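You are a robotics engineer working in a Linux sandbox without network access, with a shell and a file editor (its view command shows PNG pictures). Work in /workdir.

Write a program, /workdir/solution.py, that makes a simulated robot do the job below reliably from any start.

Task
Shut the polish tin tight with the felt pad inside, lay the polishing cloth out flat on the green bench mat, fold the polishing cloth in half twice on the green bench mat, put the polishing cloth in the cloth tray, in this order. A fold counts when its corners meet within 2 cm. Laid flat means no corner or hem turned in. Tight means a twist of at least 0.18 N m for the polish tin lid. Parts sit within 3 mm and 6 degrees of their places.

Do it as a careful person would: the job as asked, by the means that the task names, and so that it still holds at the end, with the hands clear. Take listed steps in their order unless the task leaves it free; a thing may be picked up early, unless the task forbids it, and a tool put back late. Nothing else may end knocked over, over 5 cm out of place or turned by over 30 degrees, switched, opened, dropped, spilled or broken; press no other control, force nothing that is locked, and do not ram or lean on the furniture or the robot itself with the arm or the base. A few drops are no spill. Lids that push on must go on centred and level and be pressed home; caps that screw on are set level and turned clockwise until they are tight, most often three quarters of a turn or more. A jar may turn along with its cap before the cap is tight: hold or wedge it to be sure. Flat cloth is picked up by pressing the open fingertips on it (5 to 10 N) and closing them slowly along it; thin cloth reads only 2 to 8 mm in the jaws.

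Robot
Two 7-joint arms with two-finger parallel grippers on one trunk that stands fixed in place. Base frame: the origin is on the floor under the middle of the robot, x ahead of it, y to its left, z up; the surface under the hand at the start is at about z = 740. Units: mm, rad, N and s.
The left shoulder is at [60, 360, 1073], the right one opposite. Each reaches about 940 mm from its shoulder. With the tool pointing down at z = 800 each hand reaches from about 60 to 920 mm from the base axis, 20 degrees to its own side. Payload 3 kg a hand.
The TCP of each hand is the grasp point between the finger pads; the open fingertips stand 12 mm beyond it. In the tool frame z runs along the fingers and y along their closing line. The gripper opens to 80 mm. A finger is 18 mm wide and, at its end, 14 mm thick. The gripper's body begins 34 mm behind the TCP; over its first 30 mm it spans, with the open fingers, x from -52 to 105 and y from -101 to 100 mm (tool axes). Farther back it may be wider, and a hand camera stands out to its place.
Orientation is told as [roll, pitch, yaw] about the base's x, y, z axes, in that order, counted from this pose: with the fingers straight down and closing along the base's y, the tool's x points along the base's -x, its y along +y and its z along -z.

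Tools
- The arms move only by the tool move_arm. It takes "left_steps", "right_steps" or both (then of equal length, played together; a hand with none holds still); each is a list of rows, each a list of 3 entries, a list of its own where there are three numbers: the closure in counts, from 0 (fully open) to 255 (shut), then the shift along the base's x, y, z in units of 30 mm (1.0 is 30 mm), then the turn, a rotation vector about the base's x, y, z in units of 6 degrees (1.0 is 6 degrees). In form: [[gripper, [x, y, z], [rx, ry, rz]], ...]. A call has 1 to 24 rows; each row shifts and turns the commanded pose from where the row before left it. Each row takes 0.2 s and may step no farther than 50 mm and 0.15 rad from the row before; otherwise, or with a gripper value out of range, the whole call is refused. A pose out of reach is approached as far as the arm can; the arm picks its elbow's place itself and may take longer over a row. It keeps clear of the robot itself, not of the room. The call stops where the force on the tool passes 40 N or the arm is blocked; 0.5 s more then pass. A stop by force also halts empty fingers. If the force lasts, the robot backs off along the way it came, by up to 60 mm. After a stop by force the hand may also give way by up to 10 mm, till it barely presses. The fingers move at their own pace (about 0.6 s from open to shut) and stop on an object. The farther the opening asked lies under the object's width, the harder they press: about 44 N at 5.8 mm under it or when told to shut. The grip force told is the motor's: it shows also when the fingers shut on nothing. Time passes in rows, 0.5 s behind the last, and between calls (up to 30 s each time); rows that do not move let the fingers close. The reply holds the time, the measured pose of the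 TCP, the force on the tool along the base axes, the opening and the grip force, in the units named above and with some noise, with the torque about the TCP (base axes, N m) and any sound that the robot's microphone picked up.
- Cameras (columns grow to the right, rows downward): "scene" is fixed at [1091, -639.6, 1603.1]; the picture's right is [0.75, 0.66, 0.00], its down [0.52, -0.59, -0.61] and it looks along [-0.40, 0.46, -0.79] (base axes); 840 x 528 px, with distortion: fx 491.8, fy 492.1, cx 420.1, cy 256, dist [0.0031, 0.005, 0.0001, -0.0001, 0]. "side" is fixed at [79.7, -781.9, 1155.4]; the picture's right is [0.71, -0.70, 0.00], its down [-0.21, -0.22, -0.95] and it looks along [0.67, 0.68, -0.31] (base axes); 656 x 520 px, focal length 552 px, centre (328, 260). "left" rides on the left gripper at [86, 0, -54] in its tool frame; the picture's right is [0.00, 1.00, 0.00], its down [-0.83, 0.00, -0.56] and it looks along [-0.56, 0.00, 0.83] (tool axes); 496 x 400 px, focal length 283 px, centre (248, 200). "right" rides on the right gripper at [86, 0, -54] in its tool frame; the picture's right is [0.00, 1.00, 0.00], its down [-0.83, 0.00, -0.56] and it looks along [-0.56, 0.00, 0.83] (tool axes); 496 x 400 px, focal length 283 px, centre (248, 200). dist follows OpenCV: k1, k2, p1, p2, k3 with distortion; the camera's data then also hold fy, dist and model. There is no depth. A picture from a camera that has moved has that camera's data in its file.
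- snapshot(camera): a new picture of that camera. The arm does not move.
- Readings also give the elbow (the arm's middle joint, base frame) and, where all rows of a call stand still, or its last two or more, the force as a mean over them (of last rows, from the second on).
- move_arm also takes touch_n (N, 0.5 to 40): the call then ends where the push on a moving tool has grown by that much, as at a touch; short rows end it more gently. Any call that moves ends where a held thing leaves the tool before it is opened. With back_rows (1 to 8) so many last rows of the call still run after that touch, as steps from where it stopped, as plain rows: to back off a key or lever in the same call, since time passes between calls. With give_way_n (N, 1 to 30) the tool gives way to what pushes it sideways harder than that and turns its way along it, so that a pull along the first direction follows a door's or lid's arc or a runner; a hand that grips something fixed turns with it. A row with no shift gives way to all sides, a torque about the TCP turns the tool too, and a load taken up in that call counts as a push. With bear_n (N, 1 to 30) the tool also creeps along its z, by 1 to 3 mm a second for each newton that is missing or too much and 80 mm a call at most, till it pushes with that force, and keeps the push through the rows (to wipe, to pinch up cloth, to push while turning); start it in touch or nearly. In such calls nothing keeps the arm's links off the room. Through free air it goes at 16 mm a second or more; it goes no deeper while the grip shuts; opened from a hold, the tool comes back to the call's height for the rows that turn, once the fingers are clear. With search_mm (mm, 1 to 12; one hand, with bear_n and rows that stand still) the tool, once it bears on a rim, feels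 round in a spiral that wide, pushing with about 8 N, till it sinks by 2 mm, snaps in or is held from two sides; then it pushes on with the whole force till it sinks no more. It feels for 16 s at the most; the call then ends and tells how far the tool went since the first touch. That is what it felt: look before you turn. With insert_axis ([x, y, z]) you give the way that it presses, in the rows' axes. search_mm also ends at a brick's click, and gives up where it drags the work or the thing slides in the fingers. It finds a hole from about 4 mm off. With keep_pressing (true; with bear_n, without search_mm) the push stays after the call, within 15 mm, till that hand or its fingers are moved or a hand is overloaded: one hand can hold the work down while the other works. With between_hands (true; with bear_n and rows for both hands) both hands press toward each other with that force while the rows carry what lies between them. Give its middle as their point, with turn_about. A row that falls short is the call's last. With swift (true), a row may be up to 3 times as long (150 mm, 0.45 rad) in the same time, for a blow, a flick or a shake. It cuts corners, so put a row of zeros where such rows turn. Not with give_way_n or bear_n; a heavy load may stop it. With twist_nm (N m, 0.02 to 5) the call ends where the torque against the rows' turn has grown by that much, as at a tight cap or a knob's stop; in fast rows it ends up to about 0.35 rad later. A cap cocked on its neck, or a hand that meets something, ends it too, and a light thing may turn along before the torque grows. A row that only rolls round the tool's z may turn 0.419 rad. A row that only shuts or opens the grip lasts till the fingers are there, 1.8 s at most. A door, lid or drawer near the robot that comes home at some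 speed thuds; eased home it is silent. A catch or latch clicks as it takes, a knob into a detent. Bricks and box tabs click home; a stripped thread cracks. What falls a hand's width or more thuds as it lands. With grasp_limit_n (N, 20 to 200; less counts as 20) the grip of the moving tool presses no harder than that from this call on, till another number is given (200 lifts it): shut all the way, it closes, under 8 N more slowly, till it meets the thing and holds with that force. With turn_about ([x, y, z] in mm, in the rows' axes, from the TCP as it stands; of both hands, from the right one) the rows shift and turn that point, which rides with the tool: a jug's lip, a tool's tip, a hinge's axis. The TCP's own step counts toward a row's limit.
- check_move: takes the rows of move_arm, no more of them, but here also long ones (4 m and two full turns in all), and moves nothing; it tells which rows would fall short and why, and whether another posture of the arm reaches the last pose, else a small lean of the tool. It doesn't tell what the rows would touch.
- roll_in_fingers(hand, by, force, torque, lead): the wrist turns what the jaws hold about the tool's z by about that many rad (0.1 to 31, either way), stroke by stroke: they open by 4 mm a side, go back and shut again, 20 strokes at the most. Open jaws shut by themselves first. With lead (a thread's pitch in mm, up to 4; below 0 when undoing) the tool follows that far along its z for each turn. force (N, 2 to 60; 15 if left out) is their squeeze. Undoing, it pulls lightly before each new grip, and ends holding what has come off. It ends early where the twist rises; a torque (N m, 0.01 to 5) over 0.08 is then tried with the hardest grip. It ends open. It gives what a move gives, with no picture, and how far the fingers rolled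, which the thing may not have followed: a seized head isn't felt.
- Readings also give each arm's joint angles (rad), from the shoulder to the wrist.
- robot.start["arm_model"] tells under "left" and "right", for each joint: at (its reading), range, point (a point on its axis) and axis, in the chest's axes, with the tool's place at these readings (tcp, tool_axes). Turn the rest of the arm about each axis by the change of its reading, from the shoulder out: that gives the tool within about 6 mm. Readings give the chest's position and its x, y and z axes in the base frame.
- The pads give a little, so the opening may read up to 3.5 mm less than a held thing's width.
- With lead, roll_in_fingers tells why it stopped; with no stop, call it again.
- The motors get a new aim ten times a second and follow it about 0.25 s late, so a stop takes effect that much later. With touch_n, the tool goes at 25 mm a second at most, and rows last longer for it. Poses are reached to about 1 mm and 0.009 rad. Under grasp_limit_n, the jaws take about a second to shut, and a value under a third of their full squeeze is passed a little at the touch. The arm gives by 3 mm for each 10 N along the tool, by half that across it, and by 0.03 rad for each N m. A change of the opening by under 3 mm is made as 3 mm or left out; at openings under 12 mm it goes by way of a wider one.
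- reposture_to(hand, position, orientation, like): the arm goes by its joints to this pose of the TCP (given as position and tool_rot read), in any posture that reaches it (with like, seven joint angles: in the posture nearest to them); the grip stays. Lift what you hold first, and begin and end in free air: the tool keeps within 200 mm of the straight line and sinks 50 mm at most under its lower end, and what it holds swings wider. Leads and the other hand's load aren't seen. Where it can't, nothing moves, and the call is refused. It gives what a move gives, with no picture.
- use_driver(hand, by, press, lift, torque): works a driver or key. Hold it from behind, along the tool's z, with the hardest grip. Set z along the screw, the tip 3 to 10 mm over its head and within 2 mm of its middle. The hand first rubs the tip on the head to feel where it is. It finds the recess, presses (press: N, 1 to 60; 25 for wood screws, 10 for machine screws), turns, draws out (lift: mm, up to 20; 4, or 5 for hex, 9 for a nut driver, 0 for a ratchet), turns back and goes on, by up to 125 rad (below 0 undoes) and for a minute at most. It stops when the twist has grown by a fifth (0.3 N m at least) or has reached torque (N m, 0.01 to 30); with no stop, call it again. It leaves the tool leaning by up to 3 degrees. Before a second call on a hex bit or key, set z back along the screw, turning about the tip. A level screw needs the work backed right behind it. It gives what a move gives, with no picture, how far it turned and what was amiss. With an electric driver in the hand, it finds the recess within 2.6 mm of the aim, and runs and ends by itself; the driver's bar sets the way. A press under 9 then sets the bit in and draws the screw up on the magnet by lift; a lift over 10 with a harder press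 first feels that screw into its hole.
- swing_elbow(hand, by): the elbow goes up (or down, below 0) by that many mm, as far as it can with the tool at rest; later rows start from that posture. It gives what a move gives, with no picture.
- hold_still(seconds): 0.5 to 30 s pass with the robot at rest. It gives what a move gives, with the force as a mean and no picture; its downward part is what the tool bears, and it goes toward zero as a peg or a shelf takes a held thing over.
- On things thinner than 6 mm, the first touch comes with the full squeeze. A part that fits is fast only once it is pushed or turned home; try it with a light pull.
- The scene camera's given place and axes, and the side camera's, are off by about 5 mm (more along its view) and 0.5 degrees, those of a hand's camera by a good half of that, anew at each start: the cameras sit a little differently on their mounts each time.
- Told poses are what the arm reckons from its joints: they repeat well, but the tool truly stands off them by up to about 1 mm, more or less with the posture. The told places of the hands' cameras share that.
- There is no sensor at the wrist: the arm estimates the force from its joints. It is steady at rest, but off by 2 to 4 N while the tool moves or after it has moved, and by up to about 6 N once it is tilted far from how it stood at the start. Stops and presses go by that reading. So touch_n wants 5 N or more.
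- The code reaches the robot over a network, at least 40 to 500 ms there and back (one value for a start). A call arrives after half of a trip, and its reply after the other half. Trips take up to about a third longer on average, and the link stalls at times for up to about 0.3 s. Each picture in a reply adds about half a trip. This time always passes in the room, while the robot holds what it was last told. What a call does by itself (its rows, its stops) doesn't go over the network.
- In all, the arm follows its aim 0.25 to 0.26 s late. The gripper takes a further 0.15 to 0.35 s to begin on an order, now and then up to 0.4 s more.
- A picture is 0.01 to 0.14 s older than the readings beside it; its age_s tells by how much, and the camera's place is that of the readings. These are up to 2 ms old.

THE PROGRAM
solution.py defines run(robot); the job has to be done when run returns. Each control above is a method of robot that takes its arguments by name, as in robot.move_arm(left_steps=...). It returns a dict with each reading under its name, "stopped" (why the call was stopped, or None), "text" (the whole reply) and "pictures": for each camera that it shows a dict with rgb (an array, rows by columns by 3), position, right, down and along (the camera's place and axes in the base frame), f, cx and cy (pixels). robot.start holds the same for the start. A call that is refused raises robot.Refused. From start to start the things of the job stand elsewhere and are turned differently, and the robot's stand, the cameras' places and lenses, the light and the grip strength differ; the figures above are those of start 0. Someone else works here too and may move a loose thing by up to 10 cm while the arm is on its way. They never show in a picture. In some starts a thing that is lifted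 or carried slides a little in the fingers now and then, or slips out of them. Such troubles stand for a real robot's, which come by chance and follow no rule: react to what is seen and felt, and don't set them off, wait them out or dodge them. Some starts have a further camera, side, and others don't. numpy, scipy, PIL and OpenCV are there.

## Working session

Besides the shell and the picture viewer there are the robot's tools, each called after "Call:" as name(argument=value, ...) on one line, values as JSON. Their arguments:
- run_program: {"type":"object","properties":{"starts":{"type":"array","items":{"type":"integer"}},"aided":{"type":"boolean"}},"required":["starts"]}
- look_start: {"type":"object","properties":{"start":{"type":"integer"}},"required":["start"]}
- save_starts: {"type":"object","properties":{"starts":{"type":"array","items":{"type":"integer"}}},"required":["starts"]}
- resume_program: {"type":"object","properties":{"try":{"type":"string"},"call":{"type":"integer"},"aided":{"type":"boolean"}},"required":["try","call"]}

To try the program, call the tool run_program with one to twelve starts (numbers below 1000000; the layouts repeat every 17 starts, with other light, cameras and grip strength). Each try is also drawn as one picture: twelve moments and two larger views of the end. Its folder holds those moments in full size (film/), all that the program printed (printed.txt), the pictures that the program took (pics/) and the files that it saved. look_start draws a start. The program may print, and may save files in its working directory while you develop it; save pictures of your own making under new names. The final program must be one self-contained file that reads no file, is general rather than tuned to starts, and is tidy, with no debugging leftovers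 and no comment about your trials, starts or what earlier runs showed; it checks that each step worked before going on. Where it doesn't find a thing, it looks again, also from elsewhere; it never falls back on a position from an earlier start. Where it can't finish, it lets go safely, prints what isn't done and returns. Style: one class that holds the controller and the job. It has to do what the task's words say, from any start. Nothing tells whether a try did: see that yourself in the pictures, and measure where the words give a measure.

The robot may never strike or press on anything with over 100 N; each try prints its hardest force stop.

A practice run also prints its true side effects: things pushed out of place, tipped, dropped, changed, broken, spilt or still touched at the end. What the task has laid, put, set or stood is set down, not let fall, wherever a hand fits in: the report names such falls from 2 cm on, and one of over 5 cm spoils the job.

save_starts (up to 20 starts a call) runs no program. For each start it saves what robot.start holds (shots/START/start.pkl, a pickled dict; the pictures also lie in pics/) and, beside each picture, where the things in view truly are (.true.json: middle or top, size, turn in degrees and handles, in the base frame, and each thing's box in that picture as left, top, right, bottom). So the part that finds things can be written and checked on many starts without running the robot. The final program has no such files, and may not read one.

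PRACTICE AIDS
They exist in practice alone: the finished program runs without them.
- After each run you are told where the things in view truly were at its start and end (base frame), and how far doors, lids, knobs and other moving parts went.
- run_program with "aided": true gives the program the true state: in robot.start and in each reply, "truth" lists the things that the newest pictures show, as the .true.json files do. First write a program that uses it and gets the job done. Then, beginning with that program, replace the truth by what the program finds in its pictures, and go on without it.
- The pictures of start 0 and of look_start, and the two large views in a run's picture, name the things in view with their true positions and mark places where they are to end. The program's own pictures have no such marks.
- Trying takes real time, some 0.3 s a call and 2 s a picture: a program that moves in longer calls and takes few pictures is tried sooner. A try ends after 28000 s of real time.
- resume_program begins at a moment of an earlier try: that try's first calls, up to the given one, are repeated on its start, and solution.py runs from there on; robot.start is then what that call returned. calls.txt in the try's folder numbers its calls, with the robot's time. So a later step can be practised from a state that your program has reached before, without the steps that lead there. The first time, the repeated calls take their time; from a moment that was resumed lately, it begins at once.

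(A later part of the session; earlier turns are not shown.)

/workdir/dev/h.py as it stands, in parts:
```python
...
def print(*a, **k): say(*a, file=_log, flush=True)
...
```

```bash
cd /workdir; for r in runs/*; do v=$(grep -h -m1 VAR $r/log.txt $r/printed.txt 2>/dev/null | head -1); if echo "$v" | grep -q -E 'WR|FORCE|INSET'; then echo $(basename $r) $v $(grep -h pinched $r/log.txt | head -2| tr -d ' ') $(grep -h FOLD2 $r/log.txt | head -1); fi; done | cut -c1-210; grep -h -m1 PULL runs/172_*/log.txt; grep -h -m1 pinched runs/172_*/log.txt | tr -d '\n'
```

```text
072_start2 VAR INSET=5.0 [11t=230.5]pinchedTRUE(693,131,3)(602,-160,3)(599,-162,1)(699,127,1)open0.48top765.0 FOLD2 (along spine, outward): A(-10,4,z5) B(8,-7,z1) C(-1,-1,z3) D(3,4,z3) max 22.4
073_start2 VAR INSET=26.0 [11t=235.7]pinchedTRUE(720,132,3)(614,-182,3)(602,-188,1)(714,134,1)open0.49top783.0 FOLD2 (along spine, outward): A(-39,21,z13) B(40,-6,z10) C(15,-48,z1) D(-16,33,z3) max 88.6
075_start2 VAR INSET=11.0;FORCE=8 [18t=245.5]pinchedTRUE(693,131,3)(595,-166,2)(595,-167,1)(696,124,1)open0.49top764.0 FOLD2 (along spine, outward): A(-23,0,z1) B(18,-2,z1) C(2,2,z1) D(2,1,z2) max 40.8
076_start2 VAR INSET=11.0;FORCE=16 [18t=240.1]pinchedTRUE(706,131,2)(606,-161,3)(605,-166,1)(699,123,1)open0.46top783.0 FOLD2 (along spine, outward): A(3,15,z2) B(13,-5,z1) C(-4,-19,z1) D(-12,10,z1) max 34.8
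077_start10 VAR INSET=5.0 FOLD2 (along spine, outward): A(33,168,z3) B(-37,-164,z2) C(-34,-167,z1) D(38,163,z1) max 341.3
077_start11 VAR INSET=5.0 FOLD2 (along spine, outward): A(-10,7,z3) B(12,-5,z1) C(5,-6,z1) D(-7,3,z2) max 25.1
077_start12 VAR INSET=5.0 FOLD2 (along spine, outward): A(-23,-2,z3) B(28,-4,z1) C(1,3,z1) D(-6,3,z3) max 50.8
077_start7 VAR INSET=5.0 FOLD2 (along spine, outward): A(-13,2,z2) B(17,-7,z1) C(-9,-1,z1) D(5,6,z2) max 31.8
077_start8 VAR INSET=5.0 FOLD2 (along spine, outward): A(31,169,z3) B(-36,-166,z2) C(-31,-169,z1) D(36,165,z1) max 343.7
077_start9 VAR INSET=5.0 FOLD2 (along spine, outward): A(-14,-1,z2) B(12,-8,z1) C(-3,1,z1) D(5,8,z2) max 26.9
078_start10 VAR INSET=5;VARS=[(8,12,48,"fast"),(8,5,48,"fast"),(15,12,48,"fast"),(15,5,48,"fast"),(15,12,48,"steps"),(8,12,48,"steps"),(8,20,48,"fast")]
079_start13 VAR INSET=11.0;LEAD=(4,8) FOLD2 A(6,6,z6) B(-9,-12,z1) C(-8,-1,z2) D(11,7,z3) max 27.3
079_start14 VAR INSET=11.0;LEAD=(4,8) FOLD2 A(-4,1,z6) B(-10,-9,z1) C(4,3,z3) D(10,5,z4) max 24.4
079_start15 VAR INSET=11.0;LEAD=(4,8) FOLD2 A(-31,-10,z0) B(49,3,z1) C(-6,6,z1) D(-12,1,z1) max 81.0
079_start16 VAR INSET=11.0;LEAD=(4,8) FOLD2 A(-21,4,z4) B(-11,-5,z1) C(-26,2,z2) D(57,-1,z20) max 85.3
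079_start17 VAR INSET=11.0;LEAD=(4,8) FOLD2 A(14,11,z7) B(-16,-7,z1) C(-21,-5,z2) D(24,1,z8) max 46.4
079_start18 VAR INSET=11.0;LEAD=(4,8) FOLD2 A(8,5,z6) B(-7,-12,z1) C(-11,2,z3) D(11,5,z4) max 24.6
080_start15 VAR INSET=5;LEAD=(3,3);W=28.;LEAN=8.;OUT=10.;PULL=0. FOLD2 A(-9,21,z33) B(15,-19,z32) C(-2,-8,z27) D(-5,6,z28) max 46.6
081_start15 VAR INSET=5;LEAD=(3,3);W=28.;LEAN=8.;OUT=10.;OUT2=15.;PULL=0. FOLD2 A(-5,28,z15) B(26,-25,z25) C(-5,-15,z25) D(-16,12,z25) max 62.6
082_start16 VAR INSET=5;LEAD=(3,3);W=28.;LEAN=8.;OUT=10.;OUT2=15.;PULL=2. FOLD2 A(-3,13,z25) B(9,-9,z26) C(-9,-5,z20) D(3,1,z23) max 25.7
083_start19 VAR INSET=20.0;LEAD=(4,4);WR=36. FOLD2 A(-5,2,z4) B(2,-12,z1) C(-10,-2,z1) D(13,12,z3) max 27.0
083_start20 VAR INSET=20.0;LEAD=(4,4);WR=36. FOLD2 A(-0,10,z5) B(-1,-13,z1) C(-1,1,z3) D(2,2,z4) max 23.7
083_start21 VAR INSET=20.0;LEAD=(4,4);WR=36.
083_start22 VAR INSET=20.0;LEAD=(4,4);WR=36. FOLD2 A(-10,-1,z4) B(2,-14,z1) C(-4,3,z1) D(12,12,z3) max 27.4
083_start23 VAR INSET=20.0;LEAD=(4,4);WR=36. FOLD2 A(-9,2,z6) B(7,-5,z1) C(1,1,z2) D(2,2,z4) max 18.7
083_start24 VAR INSET=20.0;LEAD=(4,4);WR=36. FOLD2 A(-6,3,z2) B(6,-11,z1) C(-12,-3,z1) D(12,11,z3) max 27.0
084_start22 VAR INSET=20.0;LEAD=(4,4);WR=36.
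085_start22 VAR INSET=12.0;LEAD=(4,4);WR=68.;WL=60.;FORCE=8. FOLD2 A(-4,5,z6) B(0,-5,z1) C(3,-4,z3) D(1,4,z4) max 12.0
086_start22 VAR INSET=12.0;LEAD=(4,4);WR=68.;WL=60.;FORCE=15. FOLD2 A(-3,1,z6) B(-0,-6,z1) C(1,1,z3) D(2,4,z4) max 10.3
087_start22 VAR INSET=12.0;LEAD=(4,4);WR=48.;WL=48.;FORCE=15. FOLD2 A(-9,2,z5) B(1,-4,z1) C(6,-1,z2) D(2,3,z4) max 15.2
088_start25 VAR INSET=12.0;LEAD=(5,5);WR=48.;FORCE=15. pinched[3.2,2.8] pinched[6.4,7.6] FOLD2 A(-13,4,z4) B(4,-5,z1) C(9,-4,z2) D(0,4,z2) max 22.9
088_start26 VAR INSET=12.0;LEAD=(5,5);WR=48.;FORCE=15. pinched[2.6,2.9] pinched[6.4,7.5] FOLD2 A(-12,3,z5) B(2,-5,z2) C(7,-2,z2) D(2,4,z4) max 19.9
088_start27 VAR INSET=12.0;LEAD=(5,5);WR=48.;FORCE=15. pinched[2.7,0.0] pinched[1.7] FOLD2 A(-12,3,z3) B(6,-5,z1) C(8,-2,z2) D(-3,4,z2) max 20.6
088_start28 VAR INSET=12.0;LEAD=(5,5);WR=48.;FORCE=15. pinched[2.4,2.4] pinched[3.5,2.2] FOLD2 A(-9,0,z5) B(2,-3,z1) C(6,-1,z2) D(1,3,z3) max 14.6
088_start29 VAR INSET=12.0;LEAD=(5,5);WR=48.;FORCE=15. pinched[2.8,2.5] pinched[3.9,2.2] FOLD2 A(-8,3,z7) B(2,-4,z2) C(5,-2,z2) D(1,3,z5) max 14.8
088_start30 VAR INSET=12.0;LEAD=(5,5);WR=48.;FORCE=15. pinched[2.5,3.0] pinched[4.6,1.6] FOLD2 A(4,3,z6) B(-7,-8,z1) C(-10,2,z3) D(13,4,z4) max 23.0
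089_start31 VAR INSET=12.0;LEAD=(6,6);WR=48.;FORCE=15.;OFF=dict(left=-4.5,right=-1.) pinched[2.4,2.4] pinched[2.4] FOLD2 A(47,25,z5) B(-5,-23,z1) C(-25,9,z1) D(-17,-11,z4) max 73.4
089_start32 VAR INSET=12.0;LEAD=(6,6);WR=48.;FORCE=15.;OFF=dict(left=-4.5,right=-1.) pinched[2.6,2.6] pinched[2.9] FOLD2 A(-3,6,z4) B(13,-5,z1) C(-0,-1,z1) D(-9,-1,z3) max 22.2
089_start33 VAR INSET=12.0;LEAD=(6,6);WR=48.;FORCE=15.;OFF=dict(left=-4.5,right=-1.) pinched[2.3,3.1] pinched[2.6] FOLD2 A(23,8,z6) B(-9,-4,z1) C(-21,-3,z3) D(7,-1,z4) max 45.4
089_start34 VAR INSET=12.0;LEAD=(6,6);WR=48.;FORCE=15.;OFF=dict(left=-4.5,right=-1.) pinched[3.1,2.5] pinched[2.2] FOLD2 A(29,18,z6) B(-0,-16,z1) C(-2,18,z1) D(-27,-20,z2) max 67.2
089_start35 VAR INSET=12.0;LEAD=(6,6);WR=48.;FORCE=15.;OFF=dict(left=-4.5,right=-1.) pinched[2.7,2.9] pinched[2.4] FOLD2 A(-2,10,z3) B(34,4,z3) C(-25,-5,z1) D(-7,-9,z4) max 59.0
089_start36 VAR INSET=12.0;LEAD=(6,6);WR=48.;FORCE=15.;OFF=dict(left=-4.5,right=-1.) pinched[2.2,2.4] pinched[2.4] FOLD2 A(44,17,z14) B(-8,-12,z1) C(-21,14,z1) D(-14,-19,z5) max 69.5
090_start22 VAR INSET=12.0;LEAD=(4,4);WR=48.;FORCE=15.;SLIDE=30. pinched[3.6,3.4] FOLD2 A(-2,4,z6) B(-2,-4,z1) C(4,-5,z3) D(1,5,z4) max 11.6
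091_start22 VAR INSET=15.0;LEAD=(0,0);WR=54.;FORCE=13.;SLIDE=15. pinched[4.3,6.0] FOLD2 A(-5,9,z4) B(-6,-15,z2) C(5,-1,z2) D(7,7,z3) max 25.6
092_start37 VAR INSET=12.0;LEAD=(6,6);WR=48.;FORCE=2.5;OFF=dict(left=1.5,right=0.);W1=58.;SLIDE=28.;SLIDE1=35. pinched[2.7,2.7] pinched[3.0,7.0] FOLD2 A(10,8,z6) B(-15,-9,z2) C(-6,-5,z2) D(11,6,z4) max 30.2
092_start38 VAR INSET=12.0;LEAD=(6,6);WR=48.;FORCE=2.5;OFF=dict(left=1.5,right=0.);W1=58.;SLIDE=28.;SLIDE1=35. pinched[3.1,2.5] pinched[4.1,2.3] FOLD2 A(-2,4,z6) B(-4,-7,z1) C(4,-1,z3) D(2,4,z4) max 12.6
092_start39 VAR INSET=12.0;LEAD=(6,6);WR=48.;FORCE=2.5;OFF=dict(left=1.5,right=0.);W1=58.;SLIDE=28.;SLIDE1=35. pinched[3.1,2.6] pinched[3.1,9.6] FOLD2 A(7,11,z6) B(2,-4,z1) C(-7,-7,z3) D(-3,0,z3) max 22.8
092_start40 VAR INSET=12.0;LEAD=(6,6);WR=48.;FORCE=2.5;OFF=dict(left=1.5,right=0.);W1=58.;SLIDE=28.;SLIDE1=35. pinched[2.6,3.5] pinched[2.4,4.6] FOLD2 A(0,12,z5) B(-3,-16,z1) C(-9,-3,z3) D(11,7,z4) max 28.2
092_start41 VAR INSET=12.0;LEAD=(6,6);WR=48.;FORCE=2.5;OFF=dict(left=1.5,right=0.);W1=58.;SLIDE=28.;SLIDE1=35. pinched[2.5,4.5] pinched[3.8,2.4] FOLD2 A(-1,6,z6) B(-7,-13,z2) C(4,-1,z2) D(4,8,z4) max 23.1
092_start42 VAR INSET=12.0;LEAD=(6,6);WR=48.;FORCE=2.5;OFF=dict(left=1.5,right=0.);W1=58.;SLIDE=28.;SLIDE1=35. pinched[2.6,2.6] pinched[6.9,9.2] FOLD2 A(-4,5,z5) B(-4,-8,z1) C(-0,-2,z2) D(8,5,z4) max 17.3
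093_start37 VAR INSET=12.0;LEAD=(6,6);WR=48.;FORCE=0;BEAR=15.;W1=58.;SLIDE=22. pinched[2.7,1.9] FOLD2 A(24,11,z4) B(-16,-9,z2) C(-11,-5,z2) D(3,2,z5) max 45.6
094_start37 VAR INSET=12.0;LEAD=(6,6);WR=48.;FORCE=4;BEAR=12.;W1=58.;SLIDE=22. pinched[2.7,5.7] FOLD2 A(13,5,z5) B(-15,-7,z2) C(-7,-2,z2) D(9,4,z5) max 30.2
095_start37 VAR INSET=12.0;LEAD=(9,6);WR=56.;FORCE=4;BEAR=12.;W1=58.;SLIDE=22. pinched[3.2,10.0] FOLD2 A(13,4,z6) B(-10,-12,z1) C(-7,3,z1) D(5,5,z2) max 28.2
096_start37 VAR INSET=12.0;LEAD=(4,1.5);WR=48.;FORCE=14.;W1=58.;SLIDE=22. pinched[4.3,1.9] FOLD2 A(-5,5,z4) B(-2,-7,z2) C(10,-3,z2) D(-3,4,z3) max 16.5
097_start37 VAR INSET=12.0;LEAD=(4,-2);WR=48.;FORCE=14.;W1=58.;SLIDE=22. pinched[4.9,2.2] FOLD2 A(-4,4,z4) B(-2,-8,z2) C(10,-2,z2) D(-4,6,z3) max 15.4
098_start43 VAR INSET=12.0;LEAD=(4,0);WR=48.;FORCE=14.;OFF=dict(left=1.5,right=0.);W1=58.;SLIDE=26.;SLIDE1=35. pinched[2.9,2.7] pinched[3.4,6.7] FOLD2 A(-14,1,z1) B(3,-5,z1) C(14,-2,z2) D(-3,6,z1) max 27.9
098_start44 VAR INSET=12.0;LEAD=(4,0);WR=48.;FORCE=14.;OFF=dict(left=1.5,right=0.);W1=58.;SLIDE=26.;SLIDE1=35. pinched[3.6,2.7] pinched[4.8,2.1] FOLD2 A(-6,6,z5) B(-6,-10,z2) C(5,-2,z2) D(6,5,z4) max 19.2
098_start45 VAR INSET=12.0;LEAD=(4,0);WR=48.;FORCE=14.;OFF=dict(left=1.5,right=0.);W1=58.;SLIDE=26.;SLIDE1=35. pinched[2.7,2.7] pinched[3.0,2.2] FOLD2 A(-1,7,z6) B(-6,-12,z2) C(6,-2,z2) D(1,8,z3) max 21.5
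098_start46 VAR INSET=12.0;LEAD=(4,0);WR=48.;FORCE=14.;OFF=dict(left=1.5,right=0.);W1=58.;SLIDE=26.;SLIDE1=35. pinched[2.5,2.6] pinched[3.8,9.2] FOLD2 A(-8,2,z6) B(-1,-3,z1) C(6,-3,z3) D(2,5,z4) max 15.1
098_start47 VAR INSET=12.0;LEAD=(4,0);WR=48.;FORCE=14.;OFF=dict(left=1.5,right=0.);W1=58.;SLIDE=26.;SLIDE1=35. pinched[2.9,2.9] pinched[3.8,3.8] FOLD2 A(-3,4,z6) B(-2,-10,z1) C(2,-0,z3) D(4,5,z3) max 16.2
098_start48 VAR INSET=12.0;LEAD=(4,0);WR=48.;FORCE=14.;OFF=dict(left=1.5,right=0.);W1=58.;SLIDE=26.;SLIDE1=35. pinched[2.7,2.7] pinched[3.8,2.3] FOLD2 A(-1,7,z5) B(-7,-14,z1) C(-1,-1,z3) D(9,8,z3) max 26.9
116_start52 VAR LFORCE=11;LEAD=(5,1) pinched[3.6,2.3] FOLD2 A(-1,6,z6) B(-5,-8,z1) C(3,-2,z3) D(3,4,z4) max 16.0
117_start52 VAR LFORCE=11;LEAD=(1,1) pinched[4.0,2.3] FOLD2 A(-4,5,z6) B(-2,-5,z1) C(6,-4,z3) D(1,4,z4) max 13.2
118_start52 VAR LFORCE=11;LEAD=(3,1);WR=42 pinched[5.9,6.9] FOLD2 A(-11,2,z4) B(-3,-6,z1) C(14,2,z2) D(1,2,z3) max 25.4
123_start52 VAR INSET=26 pinched[4.0,2.0] FOLD2 A(-6,2,z6) B(-2,-12,z1) C(7,6,z1) D(1,4,z3) max 20.8
124_start52 VAR WR=68 pinched[3.3,5.9] FOLD2 A(-3,7,z6) B(-14,-23,z1) C(10,7,z1) D(6,10,z2) max 38.4
PULL [ 3.2 19.6 19.4  5.4]
PULL [19.  23.  19.4 19. ]
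PULL [22.  19.  19.4 20. ]
PULL [18.1 20.  18.  18.2]
PULL [24.3 20.1 20.2 17. ]
PULL [24.2 19.1 22.2 17.1]
PULL [19.6 18.  21.  18.2]
PULL [21.6 20.1 19.2 19.1]
PULL [22.  22.  20.1 17.1]
PULL [20.4 19.  19.2 20.4]
PULL [22.2 18.1 22.8 19.1]
PULL [20.2 21.  18.  21.8]
  pinched [0.0, 2.7]  pinched [3.1, 2.9]  pinched [3.2, 2.6]  pinched [2.5, 3.1]  pinched [3.1, 2.7]  pinched [2.3, 2.9]  pinched [2.4, 3.1]  pinched [2.9, 3.1]  pinched [2.7, 2.7]  pinched [2.6, 2.8]  pinched [2.9, 2.9]  pinched [2.6, 2.6]
```

```bash
cd /workdir/dev; cat > len.py <<'E'
import glob,re,numpy as np,cv2,sys
np.set_printoptions(precision=1,suppress=True,linewidth=200)
def c(l): return np.array([[float(a),float(b)] for a,b in re.findall(r'[ABCD]\((-?\d+),(-?\d+),',l)])
R=[]
for n in sys.argv[1:]:
  for r in sorted(glob.glob(f'/workdir/runs/{n}_*')):
    F=[l for l in open(r+'/log.txt') if 'FOLD2' in l]; I=sorted(glob.glob(r+'/d*_fold2.png'))
    if not I: continue
    P=c(F[0]); im=cv2.imread(I[0])[::-1,::-1].transpose(1,0,2)[...,::-1].astype(float)
    red,g,b=np.moveaxis(im,-1,0); m=((red>1.02*g)&(b<0.85*g))|(im.max(2)>250)&(im.min(2)<5); m[:,-20:]=0
    m=cv2.medianBlur(m.astype(np.uint8),3); o=max(cv2.findContours(m,0,1)[0],key=cv2.contourArea)[:,0].astype(float)
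    d=np.array([np.cos(np.radians(-8)),np.sin(np.radians(-8))]); nn=np.array([-d[1],d[0]]); u=o@d; v=o@nn
    nl=o[(v-u).argmax()]; fl=o[(v+u).argmax()]
    out=[]
    for dep in (10,20,35):
        a=u[(np.abs(v-(nl@nn-dep))<3)&(u<u.mean())].mean(); bb=u[(np.abs(v-(fl@nn-dep))<3)&(u>u.mean())].mean(); out.append(bb-a)
    x=P[:,0]; rect=sorted(cv2.minAreaRect(o.astype(np.float32))[1])
    R.append([x[2:].max()-x[:2].min(),x[0]-x[2],x[1]-x[3],x[0]-x[1],*out,*rect,float(F[0].split()[-1])])
R=np.array(R); R=R[np.argsort(R[:,0])]; print(R); print(np.corrcoef(R.T)[0].round(2))
E
python len.py 145 169 170 172 2>&1 | tail -60
```

```text
[[  6.   -6.    0.   -5.  176.7 176.4 173.9 176.4 182.7   7.3]
 [  7.   -7.   -1.    0.  174.8 176.1 173.8 177.1 184.8  10. ]
 [  7.   -3.   -5.    4.  173.4 177.4 176.7 178.7 179.5   9.5]
 [  8.   -8.   -3.   -1.  174.9 175.3 173.8 177.  179.8  13.3]
 [  8.   -8.   -2.   -1.  176.  175.5 173.9 176.9 180.3   9.2]
 [  8.   -7.   -3.    1.  178.1 177.5 173.9 175.9 182.1   8.2]
 [  8.   -8.   -4.   -2.  175.5 175.7 173.7 177.7 178.7   9. ]
 [  9.   -8.   -6.    1.  175.9 177.9 176.9 178.4 181.1  13.2]
 [  9.   -8.   -2.    1.  175.5 175.9 173.3 176.1 180.4   9.5]
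 [  9.   -5.    9.  -18.  181.2 180.1 178.6 175.6 183.1  18.2]
 [  9.   -9.   -7.    0.  176.2 177.5 177.2 176.1 178.8  10.4]
 [ 10.  -10.    2.   -8.  177.8 176.4 173.9 176.3 179.   10.4]
 [ 10.  -10.   -6.   -4.  176.9 175.5 173.  177.5 178.7  11.2]
 [ 11.  -10.   -8.   -3.  173.4 174.3 174.2 174.7 176.2  12.2]
 [ 11.  -11.   -6.   -4.  175.4 175.5 175.2 176.3 177.9  15.6]
 [ 11.  -11.   -2.   -2.  175.3 174.8 172.6 177.4 178.2  11.6]
 [ 11.   -7.   -5.    4.  177.9 179.3 176.7 176.3 180.3  12.2]
 [ 11.  -11.   -7.   -3.  174.1 174.9 175.5 176.4 178.9  11.9]
 [ 12.  -12.   -4.    0.  178.5 178.6 175.4 175.8 181.4  13.2]
 [ 12.  -12.   -1.   -5.  176.1 174.6 171.3 177.2 177.2  14.2]
 [ 12.  -12.   -3.   -3.  175.2 174.7 172.2 176.9 178.7  15.6]
 [ 12.  -12.   -2.   -5.  175.9 174.3 173.3 176.1 177.5  12.5]
 [ 13.  -13.    2.   -8.  180.6 179.  175.8 176.2 182.1  13.7]
 [ 13.  -13.   -6.   -7.  177.3 177.1 177.  174.6 179.2  13.6]
 [ 13.  -12.   -9.   -4.  177.2 176.1 175.9 178.  180.2  13.3]
 [ 13.   -5.  -11.    8.  178.8 184.5 183.  178.8 185.4  15.9]
 [ 13.  -13.   -4.   -5.  176.  174.7 172.9 175.3 177.6  13.4]
 [ 14.  -14.    0.   -3.  175.9 174.5 171.7 176.5 178.5  15.3]
 [ 14.  -14.    3.   -9.  175.9 179.6 175.3 178.5 181.7  14.6]
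 [ 15.  -15.   -2.   -6.  179.9 179.7 176.3 179.1 181.7  15.6]
 [ 15.  -15.   -1.   -8.  181.  178.9 177.2 175.4 182.7  15.2]
 [ 17.    2.  -17.   19.  171.6 184.2 184.3 177.8 186.4  21.8]
 [ 17.  -17.    8.  -13.  185.4 182.4 179.  175.2 187.5  17.4]
 [ 17.  -17.    2.  -10.  183.1 182.3 178.8 177.2 184.3  17.5]
 [ 17.  -17.   -7.   -8.  180.1 178.6 176.9 176.9 181.7  16.6]
 [ 17.  -17.   -1.  -11.  182.6 180.6 177.3 177.  184.1  17.4]
 [ 17.    5.  -17.    6.  182.8 183.3 181.  175.7 184.6  17.3]
 [ 18.  -18.    2.  -14.  182.6 181.6 178.3 176.2 184.9  18.4]
 [ 19.  -11.  -16.    8.  170.4 180.8 182.1 178.  183.3  21.2]
 [ 19.   -6.  -19.    3.  182.5 183.5 182.7 177.9 186.1  20.3]
 [ 20.  -17.  -10.    3.  172.9 178.9 178.9 175.5 180.6  23.8]
 [ 21.  -21.    3.  -15.  185.8 184.3 180.5 177.3 187.1  21.6]
 [ 21.   -2.  -21.   15.  108.4 176.7 177.7 179.8 181.3  26.6]
 [ 21.  -21.   -3.  -10.  183.1 180.9 177.  179.1 184.6  22.4]
 [ 23.  -23.    6.  -17.  185.8 184.1 180.8 174.4 187.4  23.5]
 [ 23.  -23.    3.  -14.  186.3 183.7 179.4 177.5 188.7  23.4]
 [ 25.   16.  -25.   23.  198.1 197.5 193.  179.2 199.2  27. ]
 [ 28.   15.  -28.   24.  197.5 198.6 193.  177.  199.   29.2]]
[ 1.   0.  -0.4  0.2  0.2  0.8  0.7  0.2  0.7  0.9]
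```

```bash
cd /workdir/dev; cat > len2.py <<'E'
import glob,re,numpy as np,cv2,sys
np.set_printoptions(precision=1,suppress=True,linewidth=200)
def c(l): return np.array([[float(a),float(b)] for a,b in re.findall(r'[ABCD]\((-?\d+),(-?\d+),',l)])
hd=lambda a:np.array([np.cos(np.radians(a)),np.sin(np.radians(a))])
def meas(o):
    angle=(cv2.minAreaRect(o)[2]+55)%90-55; way,side=hd(angle),hd(angle+90); u,v=o@way,o@side
    out=[]
    for sgn in (-1,1):
        tip=o[(v+sgn*u).argmax()]; band=(sgn*(u-u.mean())>40)&(np.abs(tip@side-v-14)<9); out.append((sgn*u[band]).max())
    rows=[np.ptp(u[np.abs(v.max()-v-d)<1]) for d in range(8,34,2)]
    return angle,sum(out),max(rows),np.ptp(u[v>v.max()-30]),np.ptp(u)
for kind in ('fold2','tray'):
  R=[]
  for n in sys.argv[1:]:
    for r in sorted(glob.glob(f'/workdir/runs/{n}_*')):
        F=[l for l in open(r+'/log.txt') if 'FOLD2' in l]; I=sorted(glob.glob(r+f'/d*_{kind}.png'))
        if not I or (kind=='tray' and n<'170'): continue
        k=0 if kind=='fold2' else -1
        P=c(F[k]); im=cv2.imread(I[k])[::-1,::-1].transpose(1,0,2)[...,::-1].astype(float)
        red,g,b=np.moveaxis(im,-1,0); m=((red>1.02*g)&(b<0.85*g))|(im.max(2)>250)&(im.min(2)<5); m[:,-20:]=0
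        m=cv2.medianBlur(m.astype(np.uint8),3); o=max(cv2.findContours(m,0,1)[0],key=cv2.contourArea)[:,0].astype(np.float32)
        M=meas(o); x=P@hd(M[0]+8)
        R.append([x[2:].max()-x[:2].min(),x[0]-x[2],x[1]-x[3],x[0]-x[1],*M,float(F[k].split()[-1])])
  R=np.array(R); R=R[np.argsort(R[:,0])]; print(R[len(R)//3*(kind=='fold2'):]); print(np.corrcoef(R.T)[0].round(2))
E
python len2.py 145 169 170 172 2>&1 | tail -70
```

```text
[[ 11.   -9.8  -8.5  -2.5  -4.8 175.  174.6 175.2 176.2  12.2]
 [ 11.1  -6.9  -5.2   4.2  -6.4 180.  180.1 180.3 180.3  12.2]
 [ 12.  -12.   -3.6  -2.3  -4.9 176.2 176.6 176.9 176.9  15.6]
 [ 12.  -12.   -1.6  -4.4  -5.  176.7 176.8 177.2 177.2  14.2]
 [ 12.  -12.   -2.2  -4.8  -5.3 176.5 176.7 177.4 177.5  12.5]
 [ 12.1 -12.   -4.1   0.1  -5.8 179.7 179.  179.7 181.4  13.2]
 [ 12.9 -12.9   2.   -7.9  -6.5 181.8 181.3 182.1 182.1  13.7]
 [ 13.  -12.   -9.5  -3.5  -4.3 178.7 178.5 179.3 180.2  13.3]
 [ 13.  -13.   -4.1  -4.9  -5.7 177.  177.  177.6 177.6  13.4]
 [ 13.1 -13.   -6.2  -6.9  -4.9 178.4 178.7 179.2 179.2  13.6]
 [ 13.2  -4.7 -11.5   8.5  -5.5 185.3 185.  185.4 185.4  15.9]
 [ 13.8 -13.8  -0.4  -2.5  -5.4 177.5 176.8 178.5 178.5  15.3]
 [ 14.3 -14.3   2.7  -8.8  -4.4 181.4 180.6 181.7 181.7  14.6]
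 [ 15.  -15.   -1.   -8.   -7.8 182.  181.9 182.7 182.7  15.2]
 [ 15.  -15.   -2.7  -5.4  -4.  181.  180.5 181.7 181.7  15.6]
 [ 16.8 -16.8   1.7  -9.6  -5.3 183.7 182.9 184.3 184.3  17.5]
 [ 16.9   5.  -16.9   5.8  -9.5 184.5 184.5 184.6 184.6  17.3]
 [ 16.9 -16.9  -7.2  -7.8  -5.4 181.1 181.  181.7 181.7  16.6]
 [ 17.  -17.   -1.3 -10.7  -5.2 183.4 183.9 184.1 184.1  17.4]
 [ 17.  -17.    7.9 -12.9  -5.1 186.5 186.8 187.2 187.5  17.4]
 [ 18.1   2.3 -18.1  20.   -1.8 185.7 185.1 185.7 186.4  21.8]
 [ 18.2 -18.2   1.6 -13.7  -3.9 183.6 183.5 184.9 184.9  18.4]
 [ 19.2  -5.9 -19.2   3.3  -5.6 183.8 183.  183.7 186.1  20.3]
 [ 19.5 -10.8 -16.6   8.6  -5.3 181.9 181.9 181.9 183.3  21.2]
 [ 20.6 -16.9 -10.7   3.7  -5.2 179.9 179.8 179.9 180.6  23.8]
 [ 21.  -21.    2.8 -14.9  -6.1 186.8 186.2 187.1 187.1  21.6]
 [ 21.1 -21.1  -3.5  -9.7  -5.4 183.6 184.  184.6 184.6  22.4]
 [ 22.3  -1.7 -22.3  16.3  -3.2 177.6 177.3 177.8 181.3  26.6]
 [ 23.  -23.    5.9 -16.9  -4.2 186.3 186.5 187.4 187.4  23.5]
 [ 23.  -23.    2.6 -13.9  -5.1 186.9 186.8 188.7 188.7  23.4]
 [ 25.5  16.  -25.5  23.4  -4.9 199.2 198.7 198.6 199.2  27. ]
 [ 28.2  15.1 -28.2  24.2  -6.3 199.  197.3 197.5 199.   29.2]]
[ 1.   0.1 -0.4  0.2  0.1  0.8  0.8  0.8  0.7  0.9]
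[[  8.2  -2.7  -8.2   2.7  -1.3 181.3 181.1 181.3 184.3   8.3]
 [ 11.5 -10.8  -8.5   0.8  -1.3 181.4 181.1 183.6 183.6  11.6]
 [ 12.3 -12.3  -2.6  -2.7  -1.2 174.4 175.1 176.3 181.6  12.7]
 [ 13.1 -13.1 -10.6  -1.5  -1.2 176.1 177.1 177.5 179.2  15.6]
 [ 15.  -12.9 -14.9   2.   -8.9 183.9 182.5 182.6 184.7  16.6]
 [ 15.1 -15.1  -4.   -4.1  -7.4 177.7 177.4 177.7 178.1  17.2]
 [ 15.1  -8.1 -14.2   7.1  -6.4 187.2 186.3 186.7 187.2  16.8]
 [ 15.3 -14.1  -7.5  -7.8  -1.3 179.4 177.1 178.3 181.2  22.4]
 [ 15.7   0.3 -15.7  10.  -11.8 184.1 183.8 184.2 185.7  17.2]
 [ 16.4 -16.4  -4.4  -6.   -1.3 178.5 178.1 179.6 180.9  16.3]
 [ 16.4 -10.7 -16.4   4.    0.  179.  180.  179.  183.   19.3]
 [ 17.2 -14.6 -13.4   2.6  -0.8 176.3 177.  177.  179.2  17.1]
 [ 17.9  -9.2 -12.1   8.7   1.3 185.1 185.1 185.6 185.6  18.5]
 [ 18.1 -18.1  -4.2  -3.   -1.  177.4 177.  180.4 180.6  18.2]
 [ 18.5  -9.3 -18.5   0.   -1.5 181.5 181.1 181.3 183.3  18.2]
 [ 18.5 -18.5  -6.4  -3.9  -1.1 178.4 178.1 179.5 182.2  19.5]
 [ 19.6  -4.3 -18.7  15.2  -1.3 186.5 186.1 186.3 186.9  20.2]
 [ 19.8  -8.  -19.8   5.2  -0.4 179.1 180.  179.1 182.5  19.3]
 [ 20.4  -6.9 -20.4   4.7   0.  181.  181.  181.  184.   21.2]
 [ 24.2 -21.9 -10.2   2.3  -6.5 182.3 184.1 183.4 185.5  24.4]
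 [ 25.6 -17.2 -20.9   8.4  -1.7 185.7 185.1 185.4 187.4  26.3]
 [ 30.    2.  -30.   12.7  -1.6 191.7 191.1 192.6 192.8  30.9]
 [ 30.1   1.8 -30.1  12.   -4.9 185.7 181.7 173.2 188.6  30.2]
 [ 35.1   7.1 -35.1  27.3   0.  178.  178.  178.  183.   35.4]]
[ 1.   0.4 -0.8  0.7  0.1  0.4  0.3  0.1  0.5  1. ]
```

```bash
cd /workdir; ls; ls dev | head -100; wc -l src/*; cat dev/final.sh; cat src/a_head.py
```

```text
__pycache__
dev
fallback_172.py
pics
runs
shots
solution.py
src
src_137
src_167
src_170
src_bak1
src_midlift
start0
v
all.sh
base.py
cal.py
col.py
disc.py
dm.py
ds.pkl
ds.py
ds2.py
ds3.py
e1.py
e10.py
e11.py
e12.py
e13.py
e14.py
e15.py
e16.py
e17.py
e18.py
e19.py
e2.py
e20.py
e21.py
e22.py
e23.py
e24.py
e25.py
e26.py
e27.py
e28.py
e29.py
e3.py
e30.py
e31.py
e32.py
e33.py
e34.py
e35.py
e36.py
e37.py
e38.py
e39.py
e4.py
e40.py
e41.py
e42.py
e43.py
e44.py
e45.py
e46.py
e47.py
e48.py
e49.py
e5.py
e50.py
e51.py
e52.py
e53.py
e54.py
e55.py
e56.py
e57.py
e58.py
e59.py
e6.py
e60.py
e61.py
e62.py
e63.py
e64.py
e65.py
e66.py
e67.py
e68.py
e69.py
e7.py
e70.py
e71.py
e72.py
e73.py
e74.py
e75.py
e76.py
e77.py
e78.py
e79.py
e8.py
e80.py
e81.py
e82.py
e84.py
e85.py
e86.py
e87.py
e88.py
e89.py
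e9.py
e90.py
e91.py
  101 src/a_head.py
   73 src/b_motion.py
   89 src/c_camera.py
  217 src/d_tin.py
  155 src/e_spread.py
  102 src/f_fold.py
  118 src/g_fold2.py
   68 src/h_tray.py
   48 src/i_job.py
  971 total
#!/bin/bash
cd /workdir
cat src/[a-y]_*.py | grep -v -E '^\s*print\("  ' > solution.py
printf '\n\ndef run(robot):\n    PolishJob(robot).run()\n' >> solution.py
python -m py_compile solution.py; python dev/names.py; awk 'length>120{print "long",FILENAME,FNR}' solution.py; wc -l solution.py
"""Shut the polish tin over its pad, then spread, fold twice and put away the polishing cloth.

Lengths are in mm and angles in degrees, in the base frame, unless a name says otherwise.
"""
import collections
import itertools

import cv2
import numpy as np
from scipy.ndimage import gaussian_filter1d, map_coordinates, maximum_filter, minimum_filter1d
from scipy.optimize import least_squares
from scipy.spatial.transform import Rotation

STEPS = ("shut the polish tin over the felt pad", "lay the cloth out flat", "fold the cloth twice",
         "put the cloth in the tray")
HANDS = ("left", "right")
SHOULDER = {"left": np.array([60.0, 360.0, 1073.0]), "right": np.array([60.0, -360.0, 1073.0])}
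TOOL_DOWN = np.diag([-1.0, 1.0, -1.0])
CAMERA_PLACE = np.array([86.0, 0.0, -54.0])
CAMERA_AXES = np.array([[0.0, 1.0, 0.0], [-0.8264, 0.0, -0.563], [-0.563, 0.0, 0.8264]])
OPEN = 80.0
FINGERTIP = 12.0
FINGER_HALF_WIDTH = 9.0
DRAG_REACH = 866.0
STILL = [0.0, 0.0, 0.0]

Disc = collections.namedtuple("Disc", "name radius top warm clear")
PAD = Disc("felt pad", 20.8, 752.0, False, 0.8)
LID = Disc("lid", 28.9, 752.0, False, 0.65)
TIN = Disc("tin", 23.5, 780.0, True, 0.82)
PAD_IN_TIN = Disc("felt pad", 20.8, 779.0, False, 0.75)
LID_ON_TIN = Disc("lidded tin", 28.5, 783.0, False, 0.65)
HOVER_Z = 822.0
NECK_Z = 788.6
TABLE_Z = 740.0
MAT_Z = 744.0
TRAY_RIM_Z = 770.0
CLOTH_Z = 745.5
PACKET_Z = 748.0
CLOTH_SIDE = 339.0
DIAGONALS = np.array([[-1.0, 1.0], [-1.0, -1.0], [1.0, -1.0], [1.0, 1.0]])

# The cloth shears a little on its bias, which the places, the pinches and the sideways slides allow for.
SHEAR = 2.0
FIRST_PINCH_AHEAD = {"left": 0.3, "right": -1.5}
SECOND_PINCH_ASIDE = {"left": 0.5, "right": 3.0}
FIRST_SLIDE = 35.0
SECOND_SLIDE = 14.0
# The headings in which the two folds are laid down, and the pull on a crease while it is carried.
FIRST_HEADING = -18.0
SECOND_HEADING = -98.0
TENSION = 1.0
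# Paths as (distance short of the end, height).
LAY_PATH = ((220, 935), (210, 915), (160, 888), (105, 848), (60, 808), (30, 778), (18, 768))
TRAY_PATH = ((160, 815), (125, 790), (100, 772), (0, 766))
TRAY_STEP = 8.0


def heading(angle):
    """The level unit vector at that angle from the base's x."""
    return np.array([np.cos(np.radians(angle)), np.sin(np.radians(angle))])


def bearing(vector):
    return np.degrees(np.arctan2(vector[1], vector[0]))


def unit(vector):
    return vector / max(np.linalg.norm(vector), 1e-9)


def at(xy, z):
    return np.array([xy[0], xy[1], z], float)


def tool_axes(yaw=0.0, lean=0.0, toward=None):
    """Fingers down and turned by yaw, then leant toward a heading (by default away from the camera)."""
    way = heading(yaw if toward is None else toward)
    tilt = Rotation.from_rotvec(np.radians(lean) * np.array([way[1], -way[0], 0.0]))
    return (tilt * Rotation.from_euler("z", yaw, degrees=True)).as_matrix() @ TOOL_DOWN


def closure(opening):
    return float(np.clip(255.0 * (1.0 - opening / OPEN), 0.0, 255.0))


class PolishJob:
    """The controller and the job."""

    def __init__(self, robot):
        self.robot = robot
        self.reading = robot.start
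        self.opening = {hand: min(self.width(hand), OPEN) for hand in HANDS}
        self.mount = {hand: np.zeros(6) for hand in HANDS}
        self.white = {hand: np.ones(3) for hand in HANDS}
        self.mat = None
        self.tin = None
        self.view = None
        self.neighbours = []
        self.steps_done = 0
```

```bash
cd /workdir; cat src/b_motion.py src/c_camera.py
```

```text
    # ------------------------------------------------------------------ arms

    def position(self, hand):
        return np.array(self.reading[hand + "_position"], float)

    def axes(self, hand):
        return Rotation.from_euler("xyz", self.reading[hand + "_tool_rot"]).as_matrix() @ TOOL_DOWN

    def yaw(self, hand):
        """The hand's turn about the vertical, counted within the wrist's range."""
        low = -235.0 if hand == "left" else -125.0
        return (bearing(-self.axes(hand)[:, 0]) - low) % 360.0 + low

    def width(self, hand):
        return self.reading[hand + "_grip_width"]

    def load(self, hand):
        """The upward force on a hand, as a mean where the last move ended at rest."""
        return self.reading.get(hand + "_mean force", self.reading[hand + "_force"])[2]

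    def play(self, rows, **options):
        """Play rows of (opening, shift, rotation vector in rad) for each hand; tell whether all were played."""
        for first in range(0, len(next(iter(rows.values()))), 24):
            steps = {}
            for hand, own in rows.items():
                own = own[first:first + 24]
                self.opening[hand] = own[-1][0]
                steps[hand + "_steps"] = [
                    [closure(opening), (np.array(shift) / 30.0).tolist(), (np.degrees(turn) / 6.0).tolist()]
                    for opening, shift, turn in own]
            self.reading = self.robot.move_arm(**steps, **options)
            if self.reading["stopped"] or "out of reach" in self.reading["text"]:
                return False
        return True

    def move(self, paths, step=48.0, settle=0, **options):
        """Go straight through each hand's list of (position, axes, opening); None keeps a value."""
        now = {hand: (self.position(hand), self.axes(hand), self.opening[hand]) for hand in paths}
        rows = {hand: [] for hand in paths}
        for goals in zip(*paths.values()):
            legs = {}
            for hand, goal in zip(paths, goals):
                goal = tuple(old if new is None else new for old, new in zip(now[hand], goal))
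                turn = Rotation.from_matrix(goal[1] @ now[hand][1].T).as_rotvec()
                legs[hand] = (goal[2], goal[0] - now[hand][0], turn)
                now[hand] = goal
            count = max(int(max(np.linalg.norm(shift) / step, np.linalg.norm(turn) / 0.14)) + 1
                        for _, shift, turn in legs.values())
            for hand, (opening, shift, turn) in legs.items():
                rows[hand] += [(opening, shift / count, turn / count)] * count
        for hand in rows:
            rows[hand] += [(now[hand][2], STILL, STILL)] * settle
        return self.play(rows, **options)

    def rise(self, hands, height, **options):
        return self.move({hand: [(self.position(hand) + [0, 0, height], None, None)] for hand in hands}, **options)

    @staticmethod
    def within_reach(hand, position, axes):
        """Whether the wrist, 207 mm behind the TCP and 88 mm off its axis, lies within the arm's length."""
        wrist = position - 207.0 * axes[:, 2] - SHOULDER[hand]
        along = wrist @ axes[:, 2]
        return np.hypot(along, np.linalg.norm(wrist - along * axes[:, 2]) - 88.0) <= 702.0

    def lean_to_reach(self, hand, position, yaw=None, most=45):
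        """The least lean away from the shoulder that reaches a place, and the tool's axes with it."""
        outward = bearing(position - SHOULDER[hand])
        for lean in range(most + 1):
            axes = tool_axes(outward if yaw is None else yaw, lean, outward)
            if self.within_reach(hand, position, axes):
                break
        return lean, axes

    # --------------------------------------------------------------- cameras

    def calibrate(self, hand, picture):
        """Find a hand camera's mount error and colour cast from the fingers' dark pads and grey metal."""
        share = np.linspace(0.15, 0.85, 12)[:, None]
        half = self.width(hand) / 2
        edges = []
        for side in (-1, 1):
            outer, inner = side * (half + 8.6), side * (half + 7.3)
            for start, end in (([9, outer, 11.5], [9, outer, -7]), ([9, inner, -7], [-9, inner, -7])):
                edges.append(np.array(start) * (1 - share) + np.array(end) * share)
        points = np.vstack(edges) - CAMERA_PLACE
        sides = np.sign(points[:, 1])
        centre = np.array([picture["cx"], picture["cy"]]) - 0.5

        def pixels(shift, turn=STILL):
            seen = (points - shift) @ Rotation.from_rotvec(turn).as_matrix() @ CAMERA_AXES.T
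            return centre + picture["f"] * seen[..., :2] / seen[..., 2:]

        def slope(image, spots):
            return map_coordinates(cv2.Sobel(image, cv2.CV_32F, 1, 0), [spots[..., 1], spots[..., 0]], order=1)

        grey = cv2.GaussianBlur(picture["rgb"].astype(np.float32).mean(2), (0, 0), 0.8)
        shifts = np.array(list(itertools.product(np.arange(-12.0, 12.1, 0.8), repeat=3)))
        contrast = slope(cv2.GaussianBlur(np.log(grey + 10), (0, 0), 1.5), pixels(shifts[:, None])) * sides
        shift = shifts[np.sqrt(contrast.clip(0)).mean(1).argmax()]
        found = pixels(shift)
        across = np.arange(-4.0, 4.1, 0.25)
        profile = slope(grey, found[:, None] + np.outer(across, [1, 0])) * sides[:, None]
        weight = (profile - 0.5 * profile.max(1, keepdims=True)).clip(1e-9)
        found[:, 0] += weight @ across / weight.sum(1)

        def misfit(error):
            model = pixels(error[:3], error[3:]).reshape(4, -1, 2)
            normals = np.array([unit(edge[-1] - edge[0])[::-1] * [1, -1] for edge in model])
            distances = ((found.reshape(model.shape) - model) * normals[:, None]).sum(2)
            return np.r_[distances.ravel(), error[:3] / 3.0, error[3:] / 0.005]

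        fit = least_squares(misfit, np.r_[shift, STILL], loss="soft_l1", x_scale=[1, 1, 1, 0.01, 0.01, 0.01])
        if np.median(np.abs(fit.fun[:-6])) > 0.5:
            return False
        columns, rows = np.round(found + np.outer(sides, [6, 0])).astype(int).T
        metal = picture["rgb"][rows, columns].mean(0)
        self.mount[hand], self.white[hand] = fit.x, metal / metal.mean()
        return True

    def look(self, hand):
        """A new picture of a hand's camera, with the camera's place and axes corrected."""
        picture = self.robot.snapshot(camera=hand)["pictures"][hand]
        tool = np.array([picture["right"], picture["down"], picture["along"]]).T @ CAMERA_AXES
        error = self.mount[hand]
        return {"rgb": (picture["rgb"] / self.white[hand]).astype(np.float32),
                "place": np.array(picture["position"]) + tool @ error[:3],
                "axes": CAMERA_AXES @ Rotation.from_rotvec(error[3:]).as_matrix().T @ tool.T,
                "centre": np.array([picture["cx"], picture["cy"]]) - 0.5,
                "focal": picture["f"]}

    @staticmethod
    def colours(view, spots, z):
        """The colours seen at a 2-d array of level spots at a height; NaN where the picture doesn't reach."""
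        seen = (np.dstack([spots, np.full(spots.shape[:2], z)]) - view["place"]) @ view["axes"].T
        pixels = (view["centre"] + view["focal"] * seen[..., :2] / seen[..., 2:].clip(1.0)).astype(np.float32)
        return cv2.remap(view["rgb"], pixels[..., 0], pixels[..., 1], cv2.INTER_LINEAR,
                         borderValue=(np.nan,) * 3)

    def plan_view(self, view, low, high, z):
        """The picture as seen from above at 1 mm a pixel: columns are x and rows are y, from the low corner on."""
        spots = np.dstack(np.meshgrid(np.arange(low[0], high[0]), np.arange(low[1], high[1])))
        return self.colours(view, spots, z)

    @staticmethod
    def painted(rgb, colour):
        red, green, blue = np.moveaxis(np.nan_to_num(rgb), -1, 0)
        if colour == "yellow":
            return (red > 1.02 * green) & (blue < 0.85 * green)
        if colour == "green":
            return (green > 1.15 * red + 2) & (green > 1.05 * blue)
        return (blue > 1.6 * red + 8) & (blue > 1.15 * green)

    @staticmethod
    def outline(mask, low):
        """The outline of the largest patch of a plan view's mask, or None."""
        mask = cv2.medianBlur(mask.astype(np.uint8), 3)
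        contours = cv2.findContours(mask, cv2.RETR_EXTERNAL, cv2.CHAIN_APPROX_NONE)[0]
        largest = max(contours, key=cv2.contourArea, default=None)
        if largest is None or cv2.contourArea(largest) < 2500:
            return None
        return (largest[:, 0] + low).astype(np.float32)
```

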